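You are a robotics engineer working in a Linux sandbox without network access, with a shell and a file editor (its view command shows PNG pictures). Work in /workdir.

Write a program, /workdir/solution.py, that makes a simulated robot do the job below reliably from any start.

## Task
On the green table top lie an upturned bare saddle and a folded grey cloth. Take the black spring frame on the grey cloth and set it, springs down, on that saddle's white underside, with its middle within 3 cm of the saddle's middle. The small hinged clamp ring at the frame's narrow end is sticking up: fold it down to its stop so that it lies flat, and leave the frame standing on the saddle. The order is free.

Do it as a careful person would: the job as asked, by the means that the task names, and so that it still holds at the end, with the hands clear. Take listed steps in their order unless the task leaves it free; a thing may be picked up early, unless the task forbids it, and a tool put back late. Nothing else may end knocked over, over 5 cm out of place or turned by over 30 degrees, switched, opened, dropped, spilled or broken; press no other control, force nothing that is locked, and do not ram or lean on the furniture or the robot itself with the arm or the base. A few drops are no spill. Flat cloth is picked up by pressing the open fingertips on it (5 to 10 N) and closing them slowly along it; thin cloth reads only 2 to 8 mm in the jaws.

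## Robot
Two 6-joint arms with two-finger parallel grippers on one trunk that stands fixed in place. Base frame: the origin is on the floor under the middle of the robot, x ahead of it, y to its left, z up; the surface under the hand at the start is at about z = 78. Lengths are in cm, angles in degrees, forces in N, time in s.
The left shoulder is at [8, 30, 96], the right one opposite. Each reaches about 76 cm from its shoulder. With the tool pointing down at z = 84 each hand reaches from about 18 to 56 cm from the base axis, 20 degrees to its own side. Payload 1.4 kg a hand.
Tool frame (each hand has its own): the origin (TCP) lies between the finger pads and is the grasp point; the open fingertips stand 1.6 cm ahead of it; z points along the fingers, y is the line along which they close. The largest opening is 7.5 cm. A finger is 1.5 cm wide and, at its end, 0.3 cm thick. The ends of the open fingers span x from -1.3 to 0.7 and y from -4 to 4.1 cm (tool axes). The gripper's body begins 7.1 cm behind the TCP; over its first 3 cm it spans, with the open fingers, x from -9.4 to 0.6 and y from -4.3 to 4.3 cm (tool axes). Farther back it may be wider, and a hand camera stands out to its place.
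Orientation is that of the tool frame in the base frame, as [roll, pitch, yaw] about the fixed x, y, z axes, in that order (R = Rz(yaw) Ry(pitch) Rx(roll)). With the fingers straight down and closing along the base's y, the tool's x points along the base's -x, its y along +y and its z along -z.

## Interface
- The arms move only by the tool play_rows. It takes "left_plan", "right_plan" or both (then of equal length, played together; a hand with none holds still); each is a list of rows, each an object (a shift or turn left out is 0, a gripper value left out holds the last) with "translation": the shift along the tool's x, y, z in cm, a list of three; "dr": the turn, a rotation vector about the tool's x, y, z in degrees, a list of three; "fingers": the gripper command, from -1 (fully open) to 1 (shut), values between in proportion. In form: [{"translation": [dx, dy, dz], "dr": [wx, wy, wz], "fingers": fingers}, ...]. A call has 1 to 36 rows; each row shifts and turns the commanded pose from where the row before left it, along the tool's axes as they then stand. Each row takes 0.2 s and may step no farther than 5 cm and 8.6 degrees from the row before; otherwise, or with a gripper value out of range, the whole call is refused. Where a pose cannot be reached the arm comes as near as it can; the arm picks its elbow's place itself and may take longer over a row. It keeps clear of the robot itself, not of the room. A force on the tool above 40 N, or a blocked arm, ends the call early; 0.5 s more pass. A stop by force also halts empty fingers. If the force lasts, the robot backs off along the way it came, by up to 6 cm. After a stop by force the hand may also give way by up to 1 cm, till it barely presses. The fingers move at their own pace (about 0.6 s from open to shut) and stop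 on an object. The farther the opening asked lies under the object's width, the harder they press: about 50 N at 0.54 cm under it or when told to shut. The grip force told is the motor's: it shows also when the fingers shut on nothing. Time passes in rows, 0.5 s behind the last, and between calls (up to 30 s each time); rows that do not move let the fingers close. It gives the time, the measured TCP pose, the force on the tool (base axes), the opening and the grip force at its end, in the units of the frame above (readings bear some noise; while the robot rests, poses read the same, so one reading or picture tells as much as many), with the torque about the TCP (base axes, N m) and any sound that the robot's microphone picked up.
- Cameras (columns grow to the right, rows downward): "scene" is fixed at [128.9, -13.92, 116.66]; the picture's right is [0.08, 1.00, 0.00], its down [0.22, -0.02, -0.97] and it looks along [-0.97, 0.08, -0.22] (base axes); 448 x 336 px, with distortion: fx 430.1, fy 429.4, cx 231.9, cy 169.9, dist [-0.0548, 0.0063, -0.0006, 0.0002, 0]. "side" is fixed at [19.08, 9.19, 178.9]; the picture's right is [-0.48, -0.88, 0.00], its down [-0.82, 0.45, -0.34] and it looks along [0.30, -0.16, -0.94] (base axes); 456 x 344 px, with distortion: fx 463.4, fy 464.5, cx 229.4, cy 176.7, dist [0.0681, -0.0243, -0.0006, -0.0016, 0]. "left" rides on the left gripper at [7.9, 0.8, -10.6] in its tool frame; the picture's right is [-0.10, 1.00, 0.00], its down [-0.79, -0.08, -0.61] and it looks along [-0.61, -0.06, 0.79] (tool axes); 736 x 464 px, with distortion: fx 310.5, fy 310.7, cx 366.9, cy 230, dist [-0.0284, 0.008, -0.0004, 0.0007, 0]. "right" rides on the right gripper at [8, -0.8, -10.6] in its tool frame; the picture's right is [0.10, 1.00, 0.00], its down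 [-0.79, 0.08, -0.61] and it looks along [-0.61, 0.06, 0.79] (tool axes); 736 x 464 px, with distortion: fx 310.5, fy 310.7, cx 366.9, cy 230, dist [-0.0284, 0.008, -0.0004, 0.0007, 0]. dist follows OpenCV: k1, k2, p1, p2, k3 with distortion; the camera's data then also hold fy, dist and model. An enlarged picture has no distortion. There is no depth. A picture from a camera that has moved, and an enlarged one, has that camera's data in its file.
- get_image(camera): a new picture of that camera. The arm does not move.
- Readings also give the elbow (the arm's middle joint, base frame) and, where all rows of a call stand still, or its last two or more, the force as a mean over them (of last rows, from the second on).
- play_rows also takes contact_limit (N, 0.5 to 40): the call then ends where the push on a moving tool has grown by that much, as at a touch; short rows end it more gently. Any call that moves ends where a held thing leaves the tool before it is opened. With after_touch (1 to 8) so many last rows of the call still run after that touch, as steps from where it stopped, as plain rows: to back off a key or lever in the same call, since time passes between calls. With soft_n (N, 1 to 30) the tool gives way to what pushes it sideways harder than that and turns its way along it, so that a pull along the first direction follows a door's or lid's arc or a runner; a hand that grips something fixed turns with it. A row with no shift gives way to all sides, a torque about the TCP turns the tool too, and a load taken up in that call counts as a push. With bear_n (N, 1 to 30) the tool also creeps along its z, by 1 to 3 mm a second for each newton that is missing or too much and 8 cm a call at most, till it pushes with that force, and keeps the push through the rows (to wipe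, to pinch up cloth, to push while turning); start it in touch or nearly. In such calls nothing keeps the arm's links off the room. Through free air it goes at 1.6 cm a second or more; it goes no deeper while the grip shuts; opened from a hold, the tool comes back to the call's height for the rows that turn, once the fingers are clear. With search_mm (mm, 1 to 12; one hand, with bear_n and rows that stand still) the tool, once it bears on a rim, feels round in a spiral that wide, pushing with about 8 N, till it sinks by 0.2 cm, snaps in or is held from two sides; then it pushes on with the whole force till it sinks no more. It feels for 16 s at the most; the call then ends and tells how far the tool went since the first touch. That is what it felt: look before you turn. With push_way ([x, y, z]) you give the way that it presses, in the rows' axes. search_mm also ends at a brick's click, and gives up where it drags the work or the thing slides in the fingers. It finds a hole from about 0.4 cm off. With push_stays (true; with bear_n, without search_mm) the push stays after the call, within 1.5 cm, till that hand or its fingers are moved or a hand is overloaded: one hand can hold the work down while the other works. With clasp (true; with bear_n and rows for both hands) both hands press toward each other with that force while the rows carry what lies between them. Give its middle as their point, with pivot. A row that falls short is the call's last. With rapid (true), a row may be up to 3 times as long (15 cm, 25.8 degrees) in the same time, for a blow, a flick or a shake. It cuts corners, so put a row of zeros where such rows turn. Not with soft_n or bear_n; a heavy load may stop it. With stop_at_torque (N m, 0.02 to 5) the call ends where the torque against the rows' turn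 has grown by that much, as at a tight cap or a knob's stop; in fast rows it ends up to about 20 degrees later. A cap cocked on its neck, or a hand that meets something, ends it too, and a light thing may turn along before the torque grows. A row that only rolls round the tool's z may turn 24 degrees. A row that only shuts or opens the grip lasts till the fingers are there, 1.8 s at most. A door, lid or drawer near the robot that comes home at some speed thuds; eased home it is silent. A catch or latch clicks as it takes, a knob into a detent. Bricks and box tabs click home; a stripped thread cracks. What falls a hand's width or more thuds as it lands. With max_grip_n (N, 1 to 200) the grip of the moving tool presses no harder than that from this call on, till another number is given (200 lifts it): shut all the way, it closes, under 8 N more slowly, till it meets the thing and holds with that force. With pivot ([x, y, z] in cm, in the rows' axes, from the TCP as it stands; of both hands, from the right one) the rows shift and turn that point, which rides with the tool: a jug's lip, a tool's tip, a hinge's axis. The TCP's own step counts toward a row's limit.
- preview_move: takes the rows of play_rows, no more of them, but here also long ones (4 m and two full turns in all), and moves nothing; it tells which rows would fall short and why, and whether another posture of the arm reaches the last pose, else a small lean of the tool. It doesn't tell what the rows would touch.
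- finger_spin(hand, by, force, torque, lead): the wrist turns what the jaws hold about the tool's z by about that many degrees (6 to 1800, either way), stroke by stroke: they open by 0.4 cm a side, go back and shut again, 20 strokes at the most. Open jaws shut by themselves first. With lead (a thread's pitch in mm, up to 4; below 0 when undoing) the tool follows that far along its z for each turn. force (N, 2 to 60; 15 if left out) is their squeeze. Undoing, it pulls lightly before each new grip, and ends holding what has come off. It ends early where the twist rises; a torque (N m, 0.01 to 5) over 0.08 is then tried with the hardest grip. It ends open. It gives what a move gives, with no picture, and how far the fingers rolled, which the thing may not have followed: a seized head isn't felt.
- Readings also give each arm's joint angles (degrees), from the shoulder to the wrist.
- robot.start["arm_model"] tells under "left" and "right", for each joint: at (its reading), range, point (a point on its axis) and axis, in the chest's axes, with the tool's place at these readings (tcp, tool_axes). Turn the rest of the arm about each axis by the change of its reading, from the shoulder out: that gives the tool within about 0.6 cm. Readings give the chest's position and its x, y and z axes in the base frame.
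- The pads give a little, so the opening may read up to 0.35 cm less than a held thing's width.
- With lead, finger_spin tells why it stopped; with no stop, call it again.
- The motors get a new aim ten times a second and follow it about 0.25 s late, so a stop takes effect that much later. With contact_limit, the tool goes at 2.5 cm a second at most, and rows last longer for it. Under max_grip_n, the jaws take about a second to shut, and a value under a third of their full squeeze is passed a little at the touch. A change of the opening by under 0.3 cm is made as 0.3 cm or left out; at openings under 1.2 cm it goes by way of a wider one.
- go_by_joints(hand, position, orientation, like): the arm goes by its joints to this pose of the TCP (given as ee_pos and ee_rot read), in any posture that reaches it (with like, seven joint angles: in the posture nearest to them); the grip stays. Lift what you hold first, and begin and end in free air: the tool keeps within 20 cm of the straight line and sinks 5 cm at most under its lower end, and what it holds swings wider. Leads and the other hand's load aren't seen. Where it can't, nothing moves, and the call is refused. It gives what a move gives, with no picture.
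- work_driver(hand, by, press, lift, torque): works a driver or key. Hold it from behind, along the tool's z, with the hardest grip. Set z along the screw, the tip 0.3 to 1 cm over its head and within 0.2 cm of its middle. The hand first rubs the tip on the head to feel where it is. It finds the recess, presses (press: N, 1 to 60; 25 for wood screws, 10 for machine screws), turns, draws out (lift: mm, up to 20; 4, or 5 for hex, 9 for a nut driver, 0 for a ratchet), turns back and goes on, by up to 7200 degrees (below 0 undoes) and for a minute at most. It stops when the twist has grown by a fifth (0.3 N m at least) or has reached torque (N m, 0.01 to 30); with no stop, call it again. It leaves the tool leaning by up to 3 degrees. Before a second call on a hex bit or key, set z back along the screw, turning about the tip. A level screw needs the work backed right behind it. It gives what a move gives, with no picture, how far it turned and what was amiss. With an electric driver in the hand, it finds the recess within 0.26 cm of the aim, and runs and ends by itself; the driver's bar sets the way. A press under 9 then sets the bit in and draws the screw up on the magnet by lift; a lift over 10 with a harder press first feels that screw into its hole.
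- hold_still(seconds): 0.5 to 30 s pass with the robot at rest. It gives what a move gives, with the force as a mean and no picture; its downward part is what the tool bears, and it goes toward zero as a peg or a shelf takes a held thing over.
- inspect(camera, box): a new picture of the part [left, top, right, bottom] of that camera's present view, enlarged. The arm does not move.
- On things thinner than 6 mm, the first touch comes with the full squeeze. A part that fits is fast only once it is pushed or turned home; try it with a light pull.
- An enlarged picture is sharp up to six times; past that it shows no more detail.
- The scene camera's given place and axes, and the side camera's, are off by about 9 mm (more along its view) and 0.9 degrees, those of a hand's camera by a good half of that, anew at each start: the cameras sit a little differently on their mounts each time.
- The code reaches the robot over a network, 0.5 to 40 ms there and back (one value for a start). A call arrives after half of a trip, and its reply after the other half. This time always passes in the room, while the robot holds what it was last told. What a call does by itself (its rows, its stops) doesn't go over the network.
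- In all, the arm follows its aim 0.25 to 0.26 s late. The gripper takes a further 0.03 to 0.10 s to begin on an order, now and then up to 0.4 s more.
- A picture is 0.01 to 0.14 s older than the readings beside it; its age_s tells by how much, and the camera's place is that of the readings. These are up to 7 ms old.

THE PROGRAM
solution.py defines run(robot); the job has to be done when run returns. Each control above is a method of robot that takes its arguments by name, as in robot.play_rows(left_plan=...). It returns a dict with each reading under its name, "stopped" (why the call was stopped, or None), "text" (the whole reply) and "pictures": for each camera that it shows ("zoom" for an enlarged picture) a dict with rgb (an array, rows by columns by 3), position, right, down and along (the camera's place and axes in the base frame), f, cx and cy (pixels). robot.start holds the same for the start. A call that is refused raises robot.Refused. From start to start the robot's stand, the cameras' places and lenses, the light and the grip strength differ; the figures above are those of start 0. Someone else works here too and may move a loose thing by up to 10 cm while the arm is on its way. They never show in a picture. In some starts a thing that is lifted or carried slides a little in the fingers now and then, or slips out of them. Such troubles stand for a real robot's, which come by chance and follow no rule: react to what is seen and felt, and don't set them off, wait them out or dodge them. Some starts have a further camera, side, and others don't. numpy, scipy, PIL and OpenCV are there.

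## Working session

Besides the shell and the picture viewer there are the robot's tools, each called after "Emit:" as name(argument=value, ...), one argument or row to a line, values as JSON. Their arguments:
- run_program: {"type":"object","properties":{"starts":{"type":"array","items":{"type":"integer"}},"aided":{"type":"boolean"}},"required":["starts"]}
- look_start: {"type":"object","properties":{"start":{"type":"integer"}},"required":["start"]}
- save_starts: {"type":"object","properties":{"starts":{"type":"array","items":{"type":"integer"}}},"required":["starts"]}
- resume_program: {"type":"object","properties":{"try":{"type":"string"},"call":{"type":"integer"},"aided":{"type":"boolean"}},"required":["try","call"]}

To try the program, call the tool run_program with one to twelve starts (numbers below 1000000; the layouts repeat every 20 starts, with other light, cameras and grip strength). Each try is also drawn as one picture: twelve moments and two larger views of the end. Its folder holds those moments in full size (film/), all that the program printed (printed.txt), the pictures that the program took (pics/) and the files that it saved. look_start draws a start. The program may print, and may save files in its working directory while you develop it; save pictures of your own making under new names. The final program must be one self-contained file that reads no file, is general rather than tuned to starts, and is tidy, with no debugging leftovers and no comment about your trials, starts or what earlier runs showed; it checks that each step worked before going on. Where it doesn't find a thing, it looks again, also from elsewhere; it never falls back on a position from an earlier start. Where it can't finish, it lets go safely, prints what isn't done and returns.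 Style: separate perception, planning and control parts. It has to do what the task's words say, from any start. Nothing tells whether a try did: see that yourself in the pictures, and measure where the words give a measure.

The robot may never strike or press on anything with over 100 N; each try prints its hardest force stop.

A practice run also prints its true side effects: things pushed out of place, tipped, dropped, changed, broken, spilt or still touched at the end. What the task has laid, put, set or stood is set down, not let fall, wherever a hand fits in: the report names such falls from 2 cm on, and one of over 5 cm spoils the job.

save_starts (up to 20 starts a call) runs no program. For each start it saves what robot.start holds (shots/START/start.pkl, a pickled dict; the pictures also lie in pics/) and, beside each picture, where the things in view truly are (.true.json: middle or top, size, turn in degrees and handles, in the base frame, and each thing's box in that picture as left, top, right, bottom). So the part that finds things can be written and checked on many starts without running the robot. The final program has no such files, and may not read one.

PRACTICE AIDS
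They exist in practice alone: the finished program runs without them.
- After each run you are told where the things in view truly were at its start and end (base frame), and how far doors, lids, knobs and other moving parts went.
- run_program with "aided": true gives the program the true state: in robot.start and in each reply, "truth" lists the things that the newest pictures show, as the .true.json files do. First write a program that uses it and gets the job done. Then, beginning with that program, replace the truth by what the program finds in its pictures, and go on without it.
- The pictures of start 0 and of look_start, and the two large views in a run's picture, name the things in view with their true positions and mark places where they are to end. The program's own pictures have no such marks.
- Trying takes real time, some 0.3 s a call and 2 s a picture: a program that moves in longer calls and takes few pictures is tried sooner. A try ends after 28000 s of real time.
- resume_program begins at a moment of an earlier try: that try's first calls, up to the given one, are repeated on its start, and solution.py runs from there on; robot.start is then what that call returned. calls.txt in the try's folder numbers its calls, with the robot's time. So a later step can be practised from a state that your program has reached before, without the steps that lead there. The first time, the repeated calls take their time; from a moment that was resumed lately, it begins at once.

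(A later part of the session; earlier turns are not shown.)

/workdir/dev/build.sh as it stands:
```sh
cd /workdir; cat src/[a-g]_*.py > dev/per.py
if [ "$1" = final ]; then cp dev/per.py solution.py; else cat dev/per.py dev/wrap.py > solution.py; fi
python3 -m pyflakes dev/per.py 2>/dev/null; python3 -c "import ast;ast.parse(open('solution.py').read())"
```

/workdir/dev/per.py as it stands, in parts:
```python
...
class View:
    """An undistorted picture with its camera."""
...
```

Emit:
run_program(
  starts=[100,101,102,103,104,105,106,107,108,109,110,111],
)

```text
start 100: the program ran to its end; ended at 90 s after 62 calls; force stops 0; side effects: none; picture: runs/026_start100/film.png
truly, at the start (base frame, cm): spring frame middle [51.9, 13.0, 84.3], turned -90.0 degrees; bicycle saddle middle [50.9, -17.6, 82.4], turned -111.0 degrees; seat post clamp middle [53.6, 13.0, 89.3], turned to 80.0 degrees (shut 0.0, open 100.0); flange nut middle [46.0, -31.6, 78.3], turned -50.0 degrees; flange nut middle [52.0, -33.7, 78.3], turned -67.0 degrees; flange nut middle [52.2, -35.0, 78.3], turned -44.0 degrees; flange nut middle [53.9, -32.0, 78.3], turned -90.0 degrees; folded cleaning cloth middle [52.0, 13.0, 79.0], turned -90.0 degrees; torn bag of nuts middle [67.2, -38.7, 79.4]; water bottle middle [62.9, -65.0, 81.0], turned -53.0 degrees
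truly, at the end (base frame, cm): spring frame middle [49.9, -17.6, 90.1], turned -141.0 degrees; bicycle saddle middle [50.9, -17.6, 82.4], turned -111.0 degrees; seat post clamp middle [51.9, -20.2, 93.2], turned to -0.0 degrees (shut 0.0, open 100.0); flange nut middle [46.0, -31.6, 78.3], turned -50.0 degrees; flange nut middle [50.1, -36.6, 78.3], turned -21.0 degrees; flange nut middle [52.2, -35.0, 78.3], turned -44.0 degrees; flange nut middle [52.0, -33.7, 78.3], turned -67.0 degrees; flange nut middle [53.9, -32.0, 78.3], turned -90.0 degrees; folded cleaning cloth middle [52.0, 13.0, 79.0], turned -90.0 degrees; torn bag of nuts middle [67.2, -38.7, 79.4]; bottle cap middle [54.3, -71.6, 81.0], turned -53.0 degrees; water bottle middle [62.9, -65.0, 81.0], turned -53.0 degrees
truly, parts that move: seat post clamp turns from 0 (shut) to 100 (open) degrees: 80 at the start, -0 to 80 on the way, -0 at the end; seat post clamp turns from 0 (shut) to 100 (open) degrees: 27.8 at the start, -0 to 27.8 on the way, -0 at the end; seat post clamp turns from 0 (shut) to 100 (open) degrees: -0 at the start, -0 to -0 on the way, -0 at the end; seat post clamp turns from 0 (shut) to 100 (open) degrees: -0 at the start, -0 to -0 on the way, -0 at the end; seat post clamp turns from 0 (shut) to 100 (open) degrees: -0 at the start, -0 to -0 on the way, -0 at the end

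start 101: the program ran to its end; ended at 86 s after 63 calls; force stops 0; side effects: none; picture: runs/026_start101/film.png
truly, at the start (base frame, cm): spring frame middle [56.9, 18.0, 84.3], turned -90.0 degrees; bicycle saddle middle [55.9, -12.6, 82.4], turned -111.0 degrees; seat post clamp middle [58.6, 18.0, 89.3], turned to 80.0 degrees (shut 0.0, open 100.0); flange nut middle [51.0, -26.6, 78.3], turned -50.0 degrees; flange nut middle [55.1, -31.6, 78.3], turned -21.0 degrees; flange nut middle [57.0, -28.7, 78.3], turned -67.0 degrees; flange nut middle [57.2, -30.0, 78.3], turned -44.0 degrees; flange nut middle [58.9, -27.0, 78.3], turned -90.0 degrees; folded cleaning cloth middle [57.0, 18.0, 79.0], turned -90.0 degrees; torn bag of nuts middle [72.2, -33.7, 79.4]; water bottle middle [67.9, -60.0, 81.0], turned -53.0 degrees; bottle cap middle [59.3, -66.6, 81.0], turned -53.0 degrees
truly, at the end (base frame, cm): spring frame middle [55.6, -12.6, 90.1], turned -137.0 degrees; bicycle saddle middle [55.9, -12.6, 82.4], turned -111.0 degrees; seat post clamp middle [57.8, -15.0, 93.2], turned to -0.0 degrees (shut 0.0, open 100.0); flange nut middle [51.0, -26.6, 78.3], turned -50.0 degrees; flange nut middle [55.1, -31.6, 78.3], turned -21.0 degrees; flange nut middle [57.2, -30.0, 78.3], turned -44.0 degrees; flange nut middle [57.0, -28.7, 78.3], turned -67.0 degrees; flange nut middle [58.9, -27.0, 78.3], turned -90.0 degrees; folded cleaning cloth middle [57.0, 17.9, 79.0], turned -90.0 degrees; bottle cap middle [59.3, -66.6, 81.0], turned -53.0 degrees; torn bag of nuts middle [72.2, -33.7, 79.4]; water bottle middle [67.9, -60.0, 81.0], turned -53.0 degrees
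truly, parts that move: seat post clamp turns from 0 (shut) to 100 (open) degrees: 80 at the start, -0 to 80 on the way, -0 at the end; seat post clamp turns from 0 (shut) to 100 (open) degrees: 26.1 at the start, -0 to 26.1 on the way, -0 at the end; seat post clamp turns from 0 (shut) to 100 (open) degrees: -0 at the start, -0 to -0 on the way, -0 at the end; seat post clamp turns from 0 (shut) to 100 (open) degrees: -0 at the start, -0 to -0 on the way, -0 at the end; seat post clamp turns from 0 (shut) to 100 (open) degrees: -0 at the start, -0 to -0 on the way, -0 at the end

start 102: the program ran to its end; ended at 84 s after 59 calls; force stops 0; side effects: none; picture: runs/026_start102/film.png
truly, at the start (base frame, cm): spring frame middle [56.9, 13.0, 84.3], turned -90.0 degrees; bicycle saddle middle [55.9, -17.6, 82.4], turned -111.0 degrees; seat post clamp middle [58.6, 13.0, 89.3], turned to 80.0 degrees (shut 0.0, open 100.0); flange nut middle [51.0, -31.6, 78.3], turned -50.0 degrees; flange nut middle [55.1, -36.6, 78.3], turned -21.0 degrees; flange nut middle [57.0, -33.7, 78.3], turned -67.0 degrees; flange nut middle [57.2, -35.0, 78.3], turned -44.0 degrees; flange nut middle [58.9, -32.0, 78.3], turned -90.0 degrees; folded cleaning cloth middle [57.0, 13.0, 79.0], turned -90.0 degrees; torn bag of nuts middle [72.2, -38.7, 79.4]
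truly, at the end (base frame, cm): spring frame middle [55.5, -17.8, 90.1], turned -137.0 degrees; bicycle saddle middle [55.9, -17.6, 82.4], turned -111.0 degrees; seat post clamp middle [57.7, -20.2, 93.2], turned to -0.0 degrees (shut 0.0, open 100.0); flange nut middle [51.0, -31.6, 78.3], turned -50.0 degrees; flange nut middle [55.1, -36.6, 78.3], turned -21.0 degrees; flange nut middle [57.0, -33.7, 78.3], turned -67.0 degrees; flange nut middle [57.2, -35.0, 78.3], turned -44.0 degrees; flange nut middle [58.9, -32.0, 78.3], turned -90.0 degrees; folded cleaning cloth middle [57.0, 13.0, 79.0], turned -90.0 degrees; torn bag of nuts middle [72.2, -38.7, 79.4]
truly, parts that move: seat post clamp turns from 0 (shut) to 100 (open) degrees: 80 at the start, -0 to 80 on the way, -0 at the end; seat post clamp turns from 0 (shut) to 100 (open) degrees: 27.1 at the start, -0 to 27.1 on the way, -0 at the end; seat post clamp turns from 0 (shut) to 100 (open) degrees: -0 at the start, -0 to -0 on the way, -0 at the end; seat post clamp turns from 0 (shut) to 100 (open) degrees: -0 at the start, -0 to -0 on the way, -0 at the end; seat post clamp turns from 0 (shut) to 100 (open) degrees: -0 at the start, -0 to -0 on the way, -0 at the end

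start 103: the program ran to its end; ended at 140 s after 94 calls; force stops 0; side effects: none; picture: runs/026_start103/film.png
truly, at the start (base frame, cm): spring frame middle [51.9, 13.0, 84.3], turned -90.0 degrees; bicycle saddle middle [50.9, -17.6, 82.4], turned -111.0 degrees; seat post clamp middle [53.6, 13.0, 89.3], turned to 80.0 degrees (shut 0.0, open 100.0); flange nut middle [46.0, -31.6, 78.3], turned -50.0 degrees; flange nut middle [50.1, -36.6, 78.3], turned -21.0 degrees; flange nut middle [52.0, -33.7, 78.3], turned -67.0 degrees; flange nut middle [52.2, -35.0, 78.3], turned -44.0 degrees; flange nut middle [53.9, -32.0, 78.3], turned -90.0 degrees; folded cleaning cloth middle [52.0, 13.0, 79.0], turned -90.0 degrees; torn bag of nuts middle [67.2, -38.7, 79.4]; water bottle middle [62.9, -65.0, 81.0], turned -53.0 degrees
truly, at the end (base frame, cm): spring frame middle [52.2, -16.9, 90.6], turned -134.0 degrees; bicycle saddle middle [50.9, -17.6, 82.4], turned -111.0 degrees; seat post clamp middle [54.4, -19.0, 93.9], turned to -0.0 degrees (shut 0.0, open 100.0); flange nut middle [46.0, -31.6, 78.3], turned -50.0 degrees; flange nut middle [50.1, -36.6, 78.3], turned -21.0 degrees; flange nut middle [52.2, -35.0, 78.3], turned -44.0 degrees; flange nut middle [52.0, -33.7, 78.3], turned -67.0 degrees; flange nut middle [53.9, -32.0, 78.3], turned -90.0 degrees; folded cleaning cloth middle [52.1, 13.4, 79.0], turned -92.0 degrees; torn bag of nuts middle [67.2, -38.7, 79.4]; bottle cap middle [54.3, -71.6, 81.0], turned -53.0 degrees; water bottle middle [62.9, -65.0, 81.0], turned -53.0 degrees
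truly, parts that move: seat post clamp turns from 0 (shut) to 100 (open) degrees: 80 at the start, -0 to 80 on the way, -0 at the end; seat post clamp turns from 0 (shut) to 100 (open) degrees: 30.4 at the start, -0 to 30.4 on the way, -0 at the end; seat post clamp turns from 0 (shut) to 100 (open) degrees: -0 at the start, -0 to -0 on the way, -0 at the end; seat post clamp turns from 0 (shut) to 100 (open) degrees: -0 at the start, -0 to -0 on the way, -0 at the end; seat post clamp turns from 0 (shut) to 100 (open) degrees: -0 at the start, -0 to -0 on the way, -0 at the end
Looking again: stopped in row 9 (left hand): the held thing left the tool; the commanded pose is now the measured one
Looking again: stopped in row 9 (right hand): the held thing left the tool; the commanded pose is now the measured one

start 104: the program ran to its end; ended at 86 s after 60 calls; force stops 0; side effects: none; picture: runs/026_start104/film.png
truly, at the start (base frame, cm): spring frame middle [56.9, 18.0, 84.3], turned -90.0 degrees; bicycle saddle middle [55.9, -12.6, 82.4], turned -111.0 degrees; seat post clamp middle [58.6, 18.0, 89.3], turned to 80.0 degrees (shut 0.0, open 100.0); flange nut middle [51.0, -26.6, 78.3], turned -50.0 degrees; flange nut middle [55.1, -31.6, 78.3], turned -21.0 degrees; flange nut middle [57.0, -28.7, 78.3], turned -67.0 degrees; flange nut middle [57.2, -30.0, 78.3], turned -44.0 degrees; flange nut middle [58.9, -27.0, 78.3], turned -90.0 degrees; folded cleaning cloth middle [57.0, 18.0, 79.0], turned -90.0 degrees; torn bag of nuts middle [72.2, -33.7, 79.4]; water bottle middle [67.9, -60.0, 81.0], turned -53.0 degrees; bottle cap middle [59.3, -66.6, 81.0], turned -53.0 degrees
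truly, at the end (base frame, cm): spring frame middle [56.2, -12.9, 90.1], turned -134.0 degrees; bicycle saddle middle [55.9, -12.6, 82.4], turned -111.0 degrees; seat post clamp middle [58.6, -15.2, 93.2], turned to -0.0 degrees (shut 0.0, open 100.0); flange nut middle [51.0, -26.6, 78.3], turned -50.0 degrees; flange nut middle [55.1, -31.6, 78.3], turned -21.0 degrees; flange nut middle [57.2, -30.0, 78.3], turned -44.0 degrees; flange nut middle [57.0, -28.7, 78.3], turned -67.0 degrees; flange nut middle [58.9, -27.0, 78.3], turned -90.0 degrees; folded cleaning cloth middle [57.0, 18.1, 79.0], turned -90.0 degrees; torn bag of nuts middle [72.2, -33.7, 79.4]; bottle cap middle [59.3, -66.6, 81.0], turned -53.0 degrees; water bottle middle [67.9, -60.0, 81.0], turned -53.0 degrees
truly, parts that move: seat post clamp turns from 0 (shut) to 100 (open) degrees: 80 at the start, -0 to 80 on the way, -0 at the end; seat post clamp turns from 0 (shut) to 100 (open) degrees: 29.2 at the start, 17.6 to 29.2 on the way, 17.6 at the end; seat post clamp turns from 0 (shut) to 100 (open) degrees: -0 at the start, -0 to -0 on the way, -0 at the end; seat post clamp turns from 0 (shut) to 100 (open) degrees: -0 at the start, -0 to -0 on the way, -0 at the end; seat post clamp turns from 0 (shut) to 100 (open) degrees: -0 at the start, -0 to -0 on the way, -0 at the end; seat post clamp turns from 0 (shut) to 100 (open) degrees: -0 at the start, -0 to -0 on the way, -0 at the end

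start 105: the program ran to its end; ended at 148 s after 104 calls; force stops 0; side effects: none; picture: runs/026_start105/film.png
truly, at the start (base frame, cm): spring frame middle [56.9, 13.0, 84.3], turned -90.0 degrees; bicycle saddle middle [55.9, -17.6, 82.4], turned -111.0 degrees; seat post clamp middle [58.6, 13.0, 89.3], turned to 80.0 degrees (shut 0.0, open 100.0); flange nut middle [51.0, -31.6, 78.3], turned -50.0 degrees; flange nut middle [55.1, -36.6, 78.3], turned -21.0 degrees; flange nut middle [57.0, -33.7, 78.3], turned -67.0 degrees; flange nut middle [57.2, -35.0, 78.3], turned -44.0 degrees; flange nut middle [58.9, -32.0, 78.3], turned -90.0 degrees; folded cleaning cloth middle [57.0, 13.0, 79.0], turned -90.0 degrees; torn bag of nuts middle [72.2, -38.7, 79.4]
truly, at the end (base frame, cm): spring frame middle [55.0, -18.0, 90.1], turned -138.0 degrees; bicycle saddle middle [55.9, -17.6, 82.4], turned -111.0 degrees; seat post clamp middle [57.2, -20.4, 93.2], turned to -0.0 degrees (shut 0.0, open 100.0); flange nut middle [51.0, -31.6, 78.3], turned -50.0 degrees; flange nut middle [55.1, -36.6, 78.3], turned -21.0 degrees; flange nut middle [57.0, -33.7, 78.3], turned -67.0 degrees; flange nut middle [57.2, -35.0, 78.3], turned -44.0 degrees; flange nut middle [58.9, -32.0, 78.3], turned -90.0 degrees; folded cleaning cloth middle [56.9, 13.0, 79.0], turned -91.0 degrees; torn bag of nuts middle [72.2, -38.7, 79.4]; bottle cap middle [59.3, -71.6, 81.0], turned -53.0 degrees
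truly, parts that move: seat post clamp turns from 0 (shut) to 100 (open) degrees: 80 at the start, -0 to 80 on the way, -0 at the end; seat post clamp turns from 0 (shut) to 100 (open) degrees: 16.5 at the start, -0 to 16.5 on the way, -0 at the end; seat post clamp turns from 0 (shut) to 100 (open) degrees: -0 at the start, -0 to -0 on the way, -0 at the end; seat post clamp turns from 0 (shut) to 100 (open) degrees: -0 at the start, -0 to -0 on the way, -0 at the end
Looking again: stopped in row 9 (left hand): the held thing left the tool; the commanded pose is now the measured one
Looking again: stopped in row 8 (left hand): the held thing left the tool; the commanded pose is now the measured one

start 106: the program ran to its end; ended at 146 s after 100 calls; force stops 0; side effects: none; picture: runs/026_start106/film.png
truly, at the start (base frame, cm): spring frame middle [51.9, 13.0, 84.3], turned -90.0 degrees; bicycle saddle middle [50.9, -17.6, 82.4], turned -111.0 degrees; seat post clamp middle [53.6, 13.0, 89.3], turned to 80.0 degrees (shut 0.0, open 100.0); flange nut middle [46.0, -31.6, 78.3], turned -50.0 degrees; flange nut middle [50.1, -36.6, 78.3], turned -21.0 degrees; flange nut middle [52.0, -33.7, 78.3], turned -67.0 degrees; flange nut middle [52.2, -35.0, 78.3], turned -44.0 degrees; flange nut middle [53.9, -32.0, 78.3], turned -90.0 degrees; folded cleaning cloth middle [52.0, 13.0, 79.0], turned -90.0 degrees; torn bag of nuts middle [67.2, -38.7, 79.4]; water bottle middle [62.9, -65.0, 81.0], turned -53.0 degrees; bottle cap middle [54.3, -71.6, 81.0], turned -53.0 degrees
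truly, at the end (base frame, cm): spring frame middle [49.4, -17.2, 90.1], turned -139.0 degrees; bicycle saddle middle [50.9, -17.6, 82.4], turned -111.0 degrees; seat post clamp middle [51.6, -19.6, 93.2], turned to -0.0 degrees (shut 0.0, open 100.0); flange nut middle [46.0, -31.6, 78.3], turned -50.0 degrees; flange nut middle [50.1, -36.6, 78.3], turned -21.0 degrees; flange nut middle [52.2, -35.0, 78.3], turned -44.0 degrees; flange nut middle [52.0, -33.7, 78.3], turned -67.0 degrees; flange nut middle [53.9, -32.0, 78.3], turned -90.0 degrees; folded cleaning cloth middle [52.0, 13.0, 79.0], turned -90.0 degrees; torn bag of nuts middle [67.2, -38.7, 79.4]; bottle cap middle [54.3, -71.6, 81.0], turned -53.0 degrees; water bottle middle [62.9, -65.0, 81.0], turned -53.0 degrees
truly, parts that move: seat post clamp turns from 0 (shut) to 100 (open) degrees: 80 at the start, -0 to 80 on the way, -0 at the end; seat post clamp turns from 0 (shut) to 100 (open) degrees: 29.9 at the start, -0 to 29.9 on the way, -0 at the end; seat post clamp turns from 0 (shut) to 100 (open) degrees: -0 at the start, -0 to -0 on the way, -0 at the end; seat post clamp turns from 0 (shut) to 100 (open) degrees: -0 at the start, -0 to -0 on the way, -0 at the end; seat post clamp turns from 0 (shut) to 100 (open) degrees: -0 at the start, -0 to -0 on the way, -0 at the end

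start 107: the program ran to its end; ended at 84 s after 60 calls; force stops 0; side effects: none; picture: runs/026_start107/film.png
truly, at the start (base frame, cm): spring frame middle [56.9, 18.0, 84.3], turned -90.0 degrees; bicycle saddle middle [55.9, -12.6, 82.4], turned -111.0 degrees; seat post clamp middle [58.6, 18.0, 89.3], turned to 80.0 degrees (shut 0.0, open 100.0); flange nut middle [51.0, -26.6, 78.3], turned -50.0 degrees; flange nut middle [55.1, -31.6, 78.3], turned -21.0 degrees; flange nut middle [57.0, -28.7, 78.3], turned -67.0 degrees; flange nut middle [57.2, -30.0, 78.3], turned -44.0 degrees; flange nut middle [58.9, -27.0, 78.3], turned -90.0 degrees; folded cleaning cloth middle [57.0, 18.0, 79.0], turned -90.0 degrees; torn bag of nuts middle [72.2, -33.7, 79.4]; water bottle middle [67.9, -60.0, 81.0], turned -53.0 degrees; bottle cap middle [59.3, -66.6, 81.0], turned -53.0 degrees
truly, at the end (base frame, cm): spring frame middle [55.4, -12.8, 90.1], turned -135.0 degrees; bicycle saddle middle [55.9, -12.6, 82.4], turned -111.0 degrees; seat post clamp middle [57.7, -15.1, 93.2], turned to -0.0 degrees (shut 0.0, open 100.0); flange nut middle [51.0, -26.6, 78.3], turned -50.0 degrees; flange nut middle [55.1, -31.6, 78.3], turned -21.0 degrees; flange nut middle [57.2, -30.0, 78.3], turned -44.0 degrees; flange nut middle [57.0, -28.7, 78.3], turned -67.0 degrees; flange nut middle [58.9, -27.0, 78.3], turned -90.0 degrees; folded cleaning cloth middle [57.0, 18.0, 79.0], turned -90.0 degrees; bottle cap middle [59.3, -66.6, 81.0], turned -53.0 degrees; torn bag of nuts middle [72.2, -33.7, 79.4]; water bottle middle [67.9, -60.0, 81.0], turned -53.0 degrees
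truly, parts that move: seat post clamp turns from 0 (shut) to 100 (open) degrees: 80 at the start, -0 to 80 on the way, -0 at the end; seat post clamp turns from 0 (shut) to 100 (open) degrees: 24.7 at the start, 13.9 to 24.7 on the way, 13.9 at the end; seat post clamp turns from 0 (shut) to 100 (open) degrees: -0 at the start, -0 to -0 on the way, -0 at the end; seat post clamp turns from 0 (shut) to 100 (open) degrees: -0 at the start, -0 to -0 on the way, -0 at the end; seat post clamp turns from 0 (shut) to 100 (open) degrees: -0 at the start, -0 to -0 on the way, -0 at the end; seat post clamp turns from 0 (shut) to 100 (open) degrees: -0 at the start, -0 to -0 on the way, -0 at the end

start 108: the program ran to its end; ended at 90 s after 61 calls; force stops 0; side effects: none; picture: runs/026_start108/film.png
truly, at the start (base frame, cm): spring frame middle [56.9, 13.0, 84.3], turned -90.0 degrees; bicycle saddle middle [55.9, -17.6, 82.4], turned -111.0 degrees; seat post clamp middle [58.6, 13.0, 89.3], turned to 80.0 degrees (shut 0.0, open 100.0); flange nut middle [51.0, -31.6, 78.3], turned -50.0 degrees; flange nut middle [55.1, -36.6, 78.3], turned -21.0 degrees; flange nut middle [57.0, -33.7, 78.3], turned -67.0 degrees; flange nut middle [57.2, -35.0, 78.3], turned -44.0 degrees; flange nut middle [58.9, -32.0, 78.3], turned -90.0 degrees; folded cleaning cloth middle [57.0, 13.0, 79.0], turned -90.0 degrees; torn bag of nuts middle [72.2, -38.7, 79.4]
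truly, at the end (base frame, cm): spring frame middle [56.1, -17.7, 90.1], turned -134.0 degrees; bicycle saddle middle [55.9, -17.6, 82.4], turned -111.0 degrees; seat post clamp middle [58.4, -20.0, 93.2], turned to -0.0 degrees (shut 0.0, open 100.0); flange nut middle [51.0, -31.6, 78.3], turned -50.0 degrees; flange nut middle [55.1, -36.6, 78.3], turned -21.0 degrees; flange nut middle [57.0, -33.7, 78.3], turned -67.0 degrees; flange nut middle [57.2, -35.0, 78.3], turned -44.0 degrees; flange nut middle [58.9, -32.0, 78.3], turned -90.0 degrees; folded cleaning cloth middle [57.0, 13.0, 79.0], turned -90.0 degrees; torn bag of nuts middle [72.2, -38.7, 79.4]
truly, parts that move: seat post clamp turns from 0 (shut) to 100 (open) degrees: 80 at the start, -0 to 80 on the way, -0 at the end; seat post clamp turns from 0 (shut) to 100 (open) degrees: 15.5 at the start, 15.5 to 15.5 on the way, 15.5 at the end; seat post clamp turns from 0 (shut) to 100 (open) degrees: -0 at the start, -0 to -0 on the way, -0 at the end; seat post clamp turns from 0 (shut) to 100 (open) degrees: -0 at the start, -0 to -0 on the way, -0 at the end; seat post clamp turns from 0 (shut) to 100 (open) degrees: -0 at the start, -0 to -0 on the way, -0 at the end

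start 109: the program ran to its end; ended at 79 s after 56 calls; force stops 0; side effects: none; picture: runs/026_start109/film.png
truly, at the start (base frame, cm): spring frame middle [51.9, 13.0, 84.3], turned -90.0 degrees; bicycle saddle middle [50.9, -17.6, 82.4], turned -111.0 degrees; seat post clamp middle [53.6, 13.0, 89.3], turned to 80.0 degrees (shut 0.0, open 100.0); flange nut middle [46.0, -31.6, 78.3], turned -50.0 degrees; flange nut middle [50.1, -36.6, 78.3], turned -21.0 degrees; flange nut middle [52.0, -33.7, 78.3], turned -67.0 degrees; flange nut middle [52.2, -35.0, 78.3], turned -44.0 degrees; flange nut middle [53.9, -32.0, 78.3], turned -90.0 degrees; folded cleaning cloth middle [52.0, 13.0, 79.0], turned -90.0 degrees; torn bag of nuts middle [67.2, -38.7, 79.4]; water bottle middle [62.9, -65.0, 81.0], turned -53.0 degrees
truly, at the end (base frame, cm): spring frame middle [50.7, -18.0, 90.1], turned -136.0 degrees; bicycle saddle middle [50.9, -17.6, 82.4], turned -111.0 degrees; seat post clamp middle [53.0, -20.4, 93.2], turned to -0.0 degrees (shut 0.0, open 100.0); flange nut middle [46.0, -31.6, 78.3], turned -50.0 degrees; flange nut middle [50.1, -36.6, 78.3], turned -21.0 degrees; flange nut middle [52.2, -35.0, 78.3], turned -44.0 degrees; flange nut middle [52.0, -33.7, 78.3], turned -67.0 degrees; flange nut middle [53.9, -32.0, 78.3], turned -90.0 degrees; folded cleaning cloth middle [52.0, 13.0, 79.0], turned -90.0 degrees; torn bag of nuts middle [67.2, -38.7, 79.4]; bottle cap middle [54.3, -71.6, 81.0], turned -53.0 degrees; water bottle middle [62.9, -65.0, 81.0], turned -53.0 degrees
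truly, parts that move: seat post clamp turns from 0 (shut) to 100 (open) degrees: 80 at the start, -0 to 80 on the way, -0 at the end; seat post clamp turns from 0 (shut) to 100 (open) degrees: 34.1 at the start, -0 to 34.1 on the way, -0 at the end; seat post clamp turns from 0 (shut) to 100 (open) degrees: -0 at the start, -0 to -0 on the way, -0 at the end; seat post clamp turns from 0 (shut) to 100 (open) degrees: -0 at the start, -0 to -0 on the way, -0 at the end; seat post clamp turns from 0 (shut) to 100 (open) degrees: -0 at the start, -0 to -0 on the way, -0 at the end

start 110: the program ran to its end; ended at 82 s after 58 calls; force stops 0; side effects: none; picture: runs/026_start110/film.png
truly, at the start (base frame, cm): spring frame middle [56.9, 18.0, 84.3], turned -90.0 degrees; bicycle saddle middle [55.9, -12.6, 82.4], turned -111.0 degrees; seat post clamp middle [58.6, 18.0, 89.3], turned to 80.0 degrees (shut 0.0, open 100.0); flange nut middle [51.0, -26.6, 78.3], turned -50.0 degrees; flange nut middle [55.1, -31.6, 78.3], turned -21.0 degrees; flange nut middle [57.0, -28.7, 78.3], turned -67.0 degrees; flange nut middle [57.2, -30.0, 78.3], turned -44.0 degrees; flange nut middle [58.9, -27.0, 78.3], turned -90.0 degrees; folded cleaning cloth middle [57.0, 18.0, 79.0], turned -90.0 degrees; torn bag of nuts middle [72.2, -33.7, 79.4]; water bottle middle [67.9, -60.0, 81.0], turned -53.0 degrees
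truly, at the end (base frame, cm): spring frame middle [56.0, -13.2, 90.1], turned -136.0 degrees; bicycle saddle middle [55.9, -12.6, 82.4], turned -111.0 degrees; seat post clamp middle [58.3, -15.5, 93.2], turned to -0.0 degrees (shut 0.0, open 100.0); flange nut middle [51.0, -26.6, 78.3], turned -50.0 degrees; flange nut middle [55.1, -31.6, 78.3], turned -21.0 degrees; flange nut middle [57.2, -30.0, 78.3], turned -44.0 degrees; flange nut middle [57.0, -28.7, 78.3], turned -67.0 degrees; flange nut middle [58.9, -27.0, 78.3], turned -90.0 degrees; folded cleaning cloth middle [57.0, 18.0, 79.0], turned -90.0 degrees; bottle cap middle [59.3, -66.6, 81.0], turned -53.0 degrees; torn bag of nuts middle [72.2, -33.7, 79.4]; water bottle middle [67.9, -60.0, 81.0], turned -53.0 degrees
truly, parts that move: seat post clamp turns from 0 (shut) to 100 (open) degrees: 80 at the start, -0 to 80 on the way, -0 at the end; seat post clamp turns from 0 (shut) to 100 (open) degrees: 20.3 at the start, -0 to 20.3 on the way, -0 at the end; seat post clamp turns from 0 (shut) to 100 (open) degrees: -0 at the start, -0 to -0 on the way, -0 at the end; seat post clamp turns from 0 (shut) to 100 (open) degrees: -0 at the start, -0 to -0 on the way, -0 at the end; seat post clamp turns from 0 (shut) to 100 (open) degrees: -0 at the start, -0 to -0 on the way, -0 at the end

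start 111: the program ran to its end; ended at 140 s after 96 calls; force stops 0; side effects: none; picture: runs/026_start111/film.png
truly, at the start (base frame, cm): spring frame middle [56.9, 13.0, 84.3], turned -90.0 degrees; bicycle saddle middle [55.9, -17.6, 82.4], turned -111.0 degrees; seat post clamp middle [58.6, 13.0, 89.3], turned to 80.0 degrees (shut 0.0, open 100.0); flange nut middle [51.0, -31.6, 78.3], turned -50.0 degrees; flange nut middle [55.1, -36.6, 78.3], turned -21.0 degrees; flange nut middle [57.0, -33.7, 78.3], turned -67.0 degrees; flange nut middle [57.2, -35.0, 78.3], turned -44.0 degrees; flange nut middle [58.9, -32.0, 78.3], turned -90.0 degrees; folded cleaning cloth middle [57.0, 13.0, 79.0], turned -90.0 degrees; torn bag of nuts middle [72.2, -38.7, 79.4]
truly, at the end (base frame, cm): spring frame middle [55.5, -18.2, 90.1], turned -136.0 degrees; bicycle saddle middle [55.9, -17.6, 82.4], turned -111.0 degrees; seat post clamp middle [57.7, -20.6, 93.2], turned to -0.0 degrees (shut 0.0, open 100.0); flange nut middle [51.0, -31.6, 78.3], turned -50.0 degrees; flange nut middle [55.1, -36.6, 78.3], turned -21.0 degrees; flange nut middle [57.0, -33.7, 78.3], turned -67.0 degrees; flange nut middle [57.2, -35.0, 78.3], turned -44.0 degrees; flange nut middle [58.9, -32.0, 78.3], turned -90.0 degrees; folded cleaning cloth middle [56.9, 13.0, 79.0], turned -92.0 degrees; torn bag of nuts middle [72.2, -38.7, 79.4]; bottle cap middle [59.3, -71.6, 81.0], turned -53.0 degrees
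truly, parts that move: seat post clamp turns from 0 (shut) to 100 (open) degrees: 80 at the start, -0 to 80 on the way, -0 at the end; seat post clamp turns from 0 (shut) to 100 (open) degrees: 31.4 at the start, -0 to 31.4 on the way, -0 at the end; seat post clamp turns from 0 (shut) to 100 (open) degrees: -0 at the start, -0 to -0 on the way, -0 at the end; seat post clamp turns from 0 (shut) to 100 (open) degrees: -0 at the start, -0 to -0 on the way, -0 at the end; seat post clamp turns from 0 (shut) to 100 (open) degrees: -0 at the start, -0 to -0 on the way, -0 at the end
Looking again: stopped in row 9 (left hand): the held thing left the tool; the commanded pose is now the measured one
Looking again: stopped in row 8 (left hand): the held thing left the tool; the commanded pose is now the measured one
```

View /workdir/runs/026_start103/film.png

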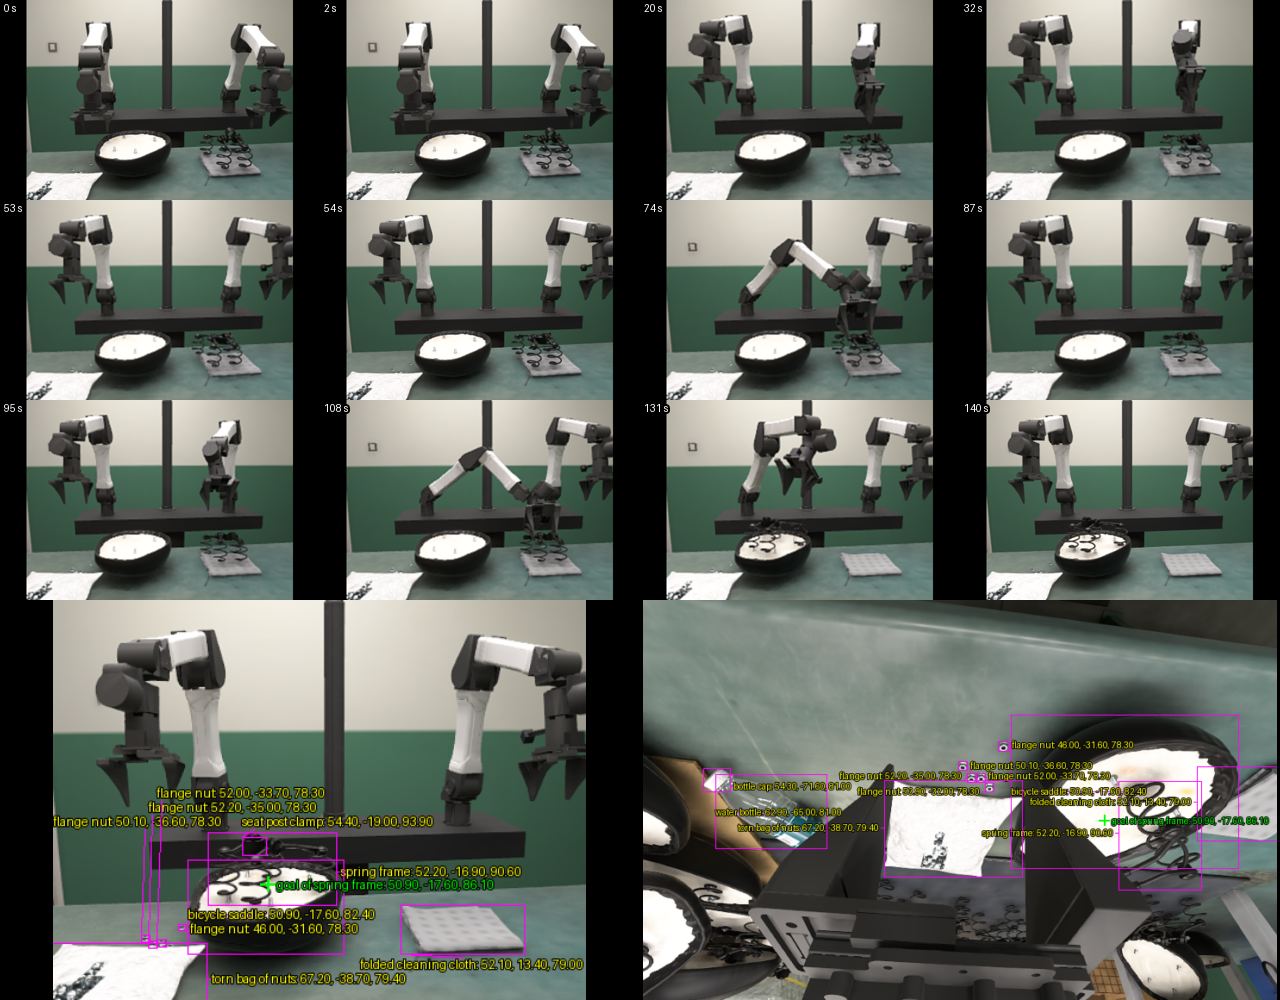

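```bash
cd /workdir && ls runs/026_start103 runs/026_start103/pics | tr '\n' ' '; echo; sed -n '28,100p' runs/026_start103/calls.txt | cut -c1-110
```

```text
runs/026_start103: calls.txt film film.png pics printed.txt solution.py  runs/026_start103/pics: 000_left.json 000_left.png 000_right.json 000_right.png 000_scene.json 000_scene.png 000_side.json 000_side.png 001_scene.json 001_scene.png 002_side.json 002_side.png 003_scene.json 003_scene.png 004_side.json 004_side.png 010_left.json 010_left.png 014_left.json 014_left.png 020_left.json 020_left.png 027_left.json 027_left.png 032_left.json 032_left.png 035_left.json 035_left.png 047_scene.json 047_scene.png 048_side.json 048_side.png 049_scene.json 049_scene.png 050_side.json 050_side.png 053_left.json 053_left.png 057_right.json 057_right.png 060_right.json 060_right.png 073_scene.json 073_scene.png 074_side.json 074_side.png 075_scene.json 075_scene.png 076_side.json 076_side.png 079_left.json 079_left.png 083_right.json 083_right.png 086_right.json 086_right.png 092_zoom.json 092_zoom.png 093_zoom.json 093_zoom.png 097_zoom.json 097_zoom.png 098_zoom.json 098_zoom.png 108_right.json 108_right.png 110_right.json 110_right.png 111_zoom.json 111_zoom.png 112_zoom.json 112_zoom.png 
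28 37.4 s play_rows
29 37.5 s get_image
30 39.2 s play_rows
31 40.8 s play_rows
32 42.2 s play_rows
33 45.5 s play_rows
34 46.6 s hold_still
35 48.5 s play_rows
36 49.7 s play_rows
37 50.4 s go_by_joints
38 52.7 s play_rows
39 52.7 s get_image
40 52.8 s get_image
41 54.3 s get_image
42 54.3 s get_image
43 61.0 s play_rows
44 61.0 s get_image
45 64.2 s play_rows
46 67.5 s play_rows
47 67.5 s get_image
48 69.8 s play_rows
49 70.5 s play_rows
50 70.5 s get_image
51 72.2 s play_rows
52 73.7 s play_rows
53 75.5 s play_rows
54 78.3 s play_rows
55 79.4 s hold_still
56 81.3 s play_rows
57 82.5 s play_rows
58 83.2 s go_by_joints
59 86.7 s play_rows
60 86.7 s get_image
61 86.7 s get_image
62 88.3 s get_image
63 88.3 s get_image
64 94.7 s play_rows
65 94.7 s get_image
66 98.0 s play_rows
67 101.7 s play_rows
68 101.7 s get_image
69 104.2 s play_rows
70 105.0 s play_rows
71 105.0 s get_image
72 106.7 s play_rows
73 108.4 s play_rows
74 109.8 s play_rows
75 112.4 s play_rows
76 112.4 s inspect
77 112.4 s inspect
78 117.1 s play_rows
79 118.8 s play_rows
80 118.8 s inspect
81 118.9 s inspect
82 123.0 s play_rows
83 124.3 s play_rows
84 125.6 s play_rows
85 126.3 s play_rows
86 128.1 s play_rows
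87 130.0 s play_rows
88 131.4 s play_rows
89 131.4 s get_image
90 135.8 s play_rows
91 135.8 s get_image
92 135.8 s inspect
93 135.8 s inspect
94 139.6 s play_rows
```

```bash
cd /workdir && python3 - <<'EOF'
import cv2,numpy as np
p='runs/026_start103/pics/'
ims=[cv2.imread(p+f) for f in('108_right.png','110_right.png','111_zoom.png','112_zoom.png')]
ims[0]=cv2.rotate(ims[0],cv2.ROTATE_180); ims[1]=cv2.rotate(ims[1],cv2.ROTATE_180)
ims=[cv2.resize(i,(736,500)) for i in ims]
cv2.imwrite('v.png',np.vstack([np.hstack(ims[:2]),np.hstack(ims[2:])]))
EOF
cat > dev/t33.py <<'EOF'
import sys,json,glob,cv2
sys.path.insert(0,'dev')
from per import *
np.set_printoptions(precision=2,suppress=True)
def V(f):
    d=json.load(open(f[:-4]+'.json')); d['rgb']=cv2.imread(f)[...,::-1].copy(); return View(d)
print(open('runs/026_start103/pics/111_zoom.json').read()[:400])
EOF
python3 dev/t33.py; cut -d' ' -f2,4 runs/026_start106/calls.txt | tr '\n' ';' | sed 's/play_rows/p/g'
```

```text
{"position": [129.35, -15.82, 112.62], "right": [0.1027, 0.9947, 0.0], "down": [0.1694, -0.0175, -0.9854], "along": [-0.9802, 0.1012, -0.1703], "f": 643.4, "cx": 302.3, "cy": 78.5, "age_s": 0.073}
0.9 get_image;1.0 get_image;2.9 get_image;2.9 get_image;6.8 p;7.9 p;9.0 p;10.7 p;10.7 get_image;12.9 p;14.0 p;14.7 p;14.7 get_image;16.2 p;19.8 p;21.5 p;22.4 p;22.4 get_image;24.1 p;27.0 p;28.7 p;30.8 p;31.5 p;31.5 get_image;34.0 p;35.1 p;36.2 p;36.2 get_image;38.5 p;38.5 get_image;40.0 p;41.5 p;43.0 p;45.3 p;45.3 inspect;45.3 inspect;50.1 p;51.4 p;52.5 p;54.8 p;54.8 get_image;55.1 inspect;55.1 inspect;60.9 p;61.8 p;61.8 get_image;62.3 inspect;62.3 inspect;68.1 p;69.4 p;71.5 p;72.4 p;73.3 p;75.2 p;78.8 p;81.6 p;81.6 get_image;85.3 p;85.3 get_image;85.4 inspect;85.4 inspect;88.9 p;92.7 p;92.7 get_image;95.1 p;95.8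 p;95.8 get_image;97.3 p;98.8 p;99.7 p;101.1 p;102.8 p;102.8 inspect;102.8 inspect;108.7 p;110.0 p;112.1 p;112.2 get_image;112.2 inspect;112.2 inspect;118.7 p;119.7 p;119.7 get_image;119.7 inspect;119.7 inspect;123.7 p;125.1 p;127.4 p;128.3 p;129.1 p;130.0 p;131.9 p;135.4 p;138.2 p;138.2 get_image;142.1 p;142.1 get_image;142.1 inspect;142.2 inspect;146.5 p;
```

View /workdir/v.png

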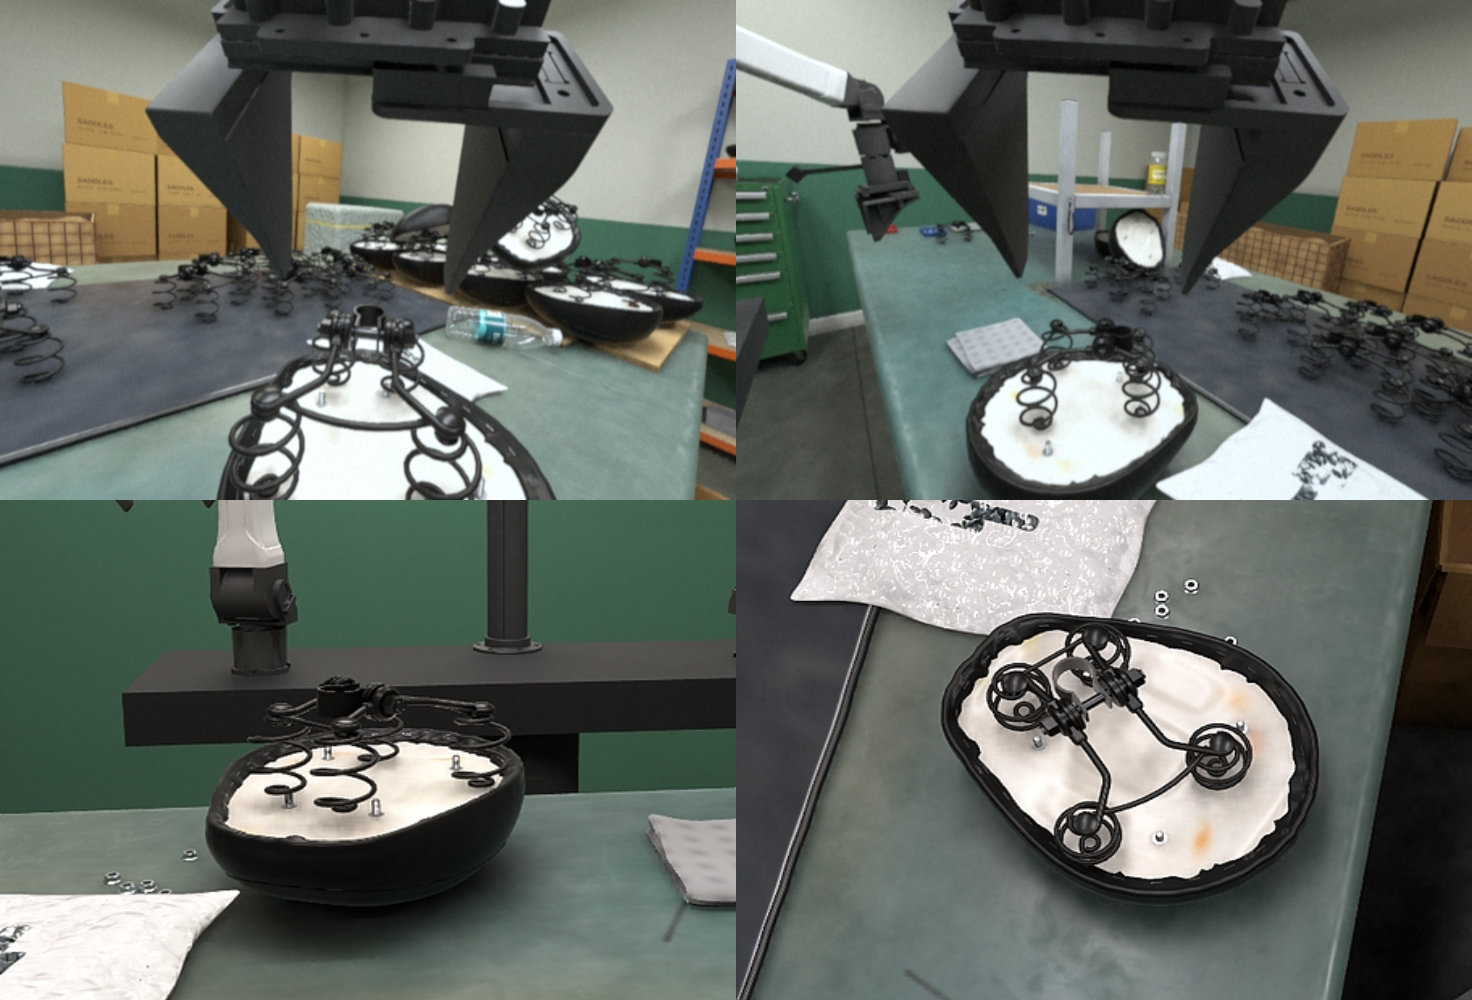

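```bash
cd /workdir && cp solution.py dev/final_026.py && sh dev/build.sh && cat dev/carry.sh
```

```text
cut -c1-${3:-140} runs/$1/log.txt | sed -n '/^PICK_UP/,$p' | grep -v "${2:-around}\|^COMPARE\|FIND_HOLD\|inspect side\|camera_mount\|^PARK\|WATCH\|^EXAMINE\|ring_angle" | awk '/trail/{gsub(/ +/," "); printf "%s",$0; next}{printf "\n%s",$0}' | sed 's/  */ /g'
```

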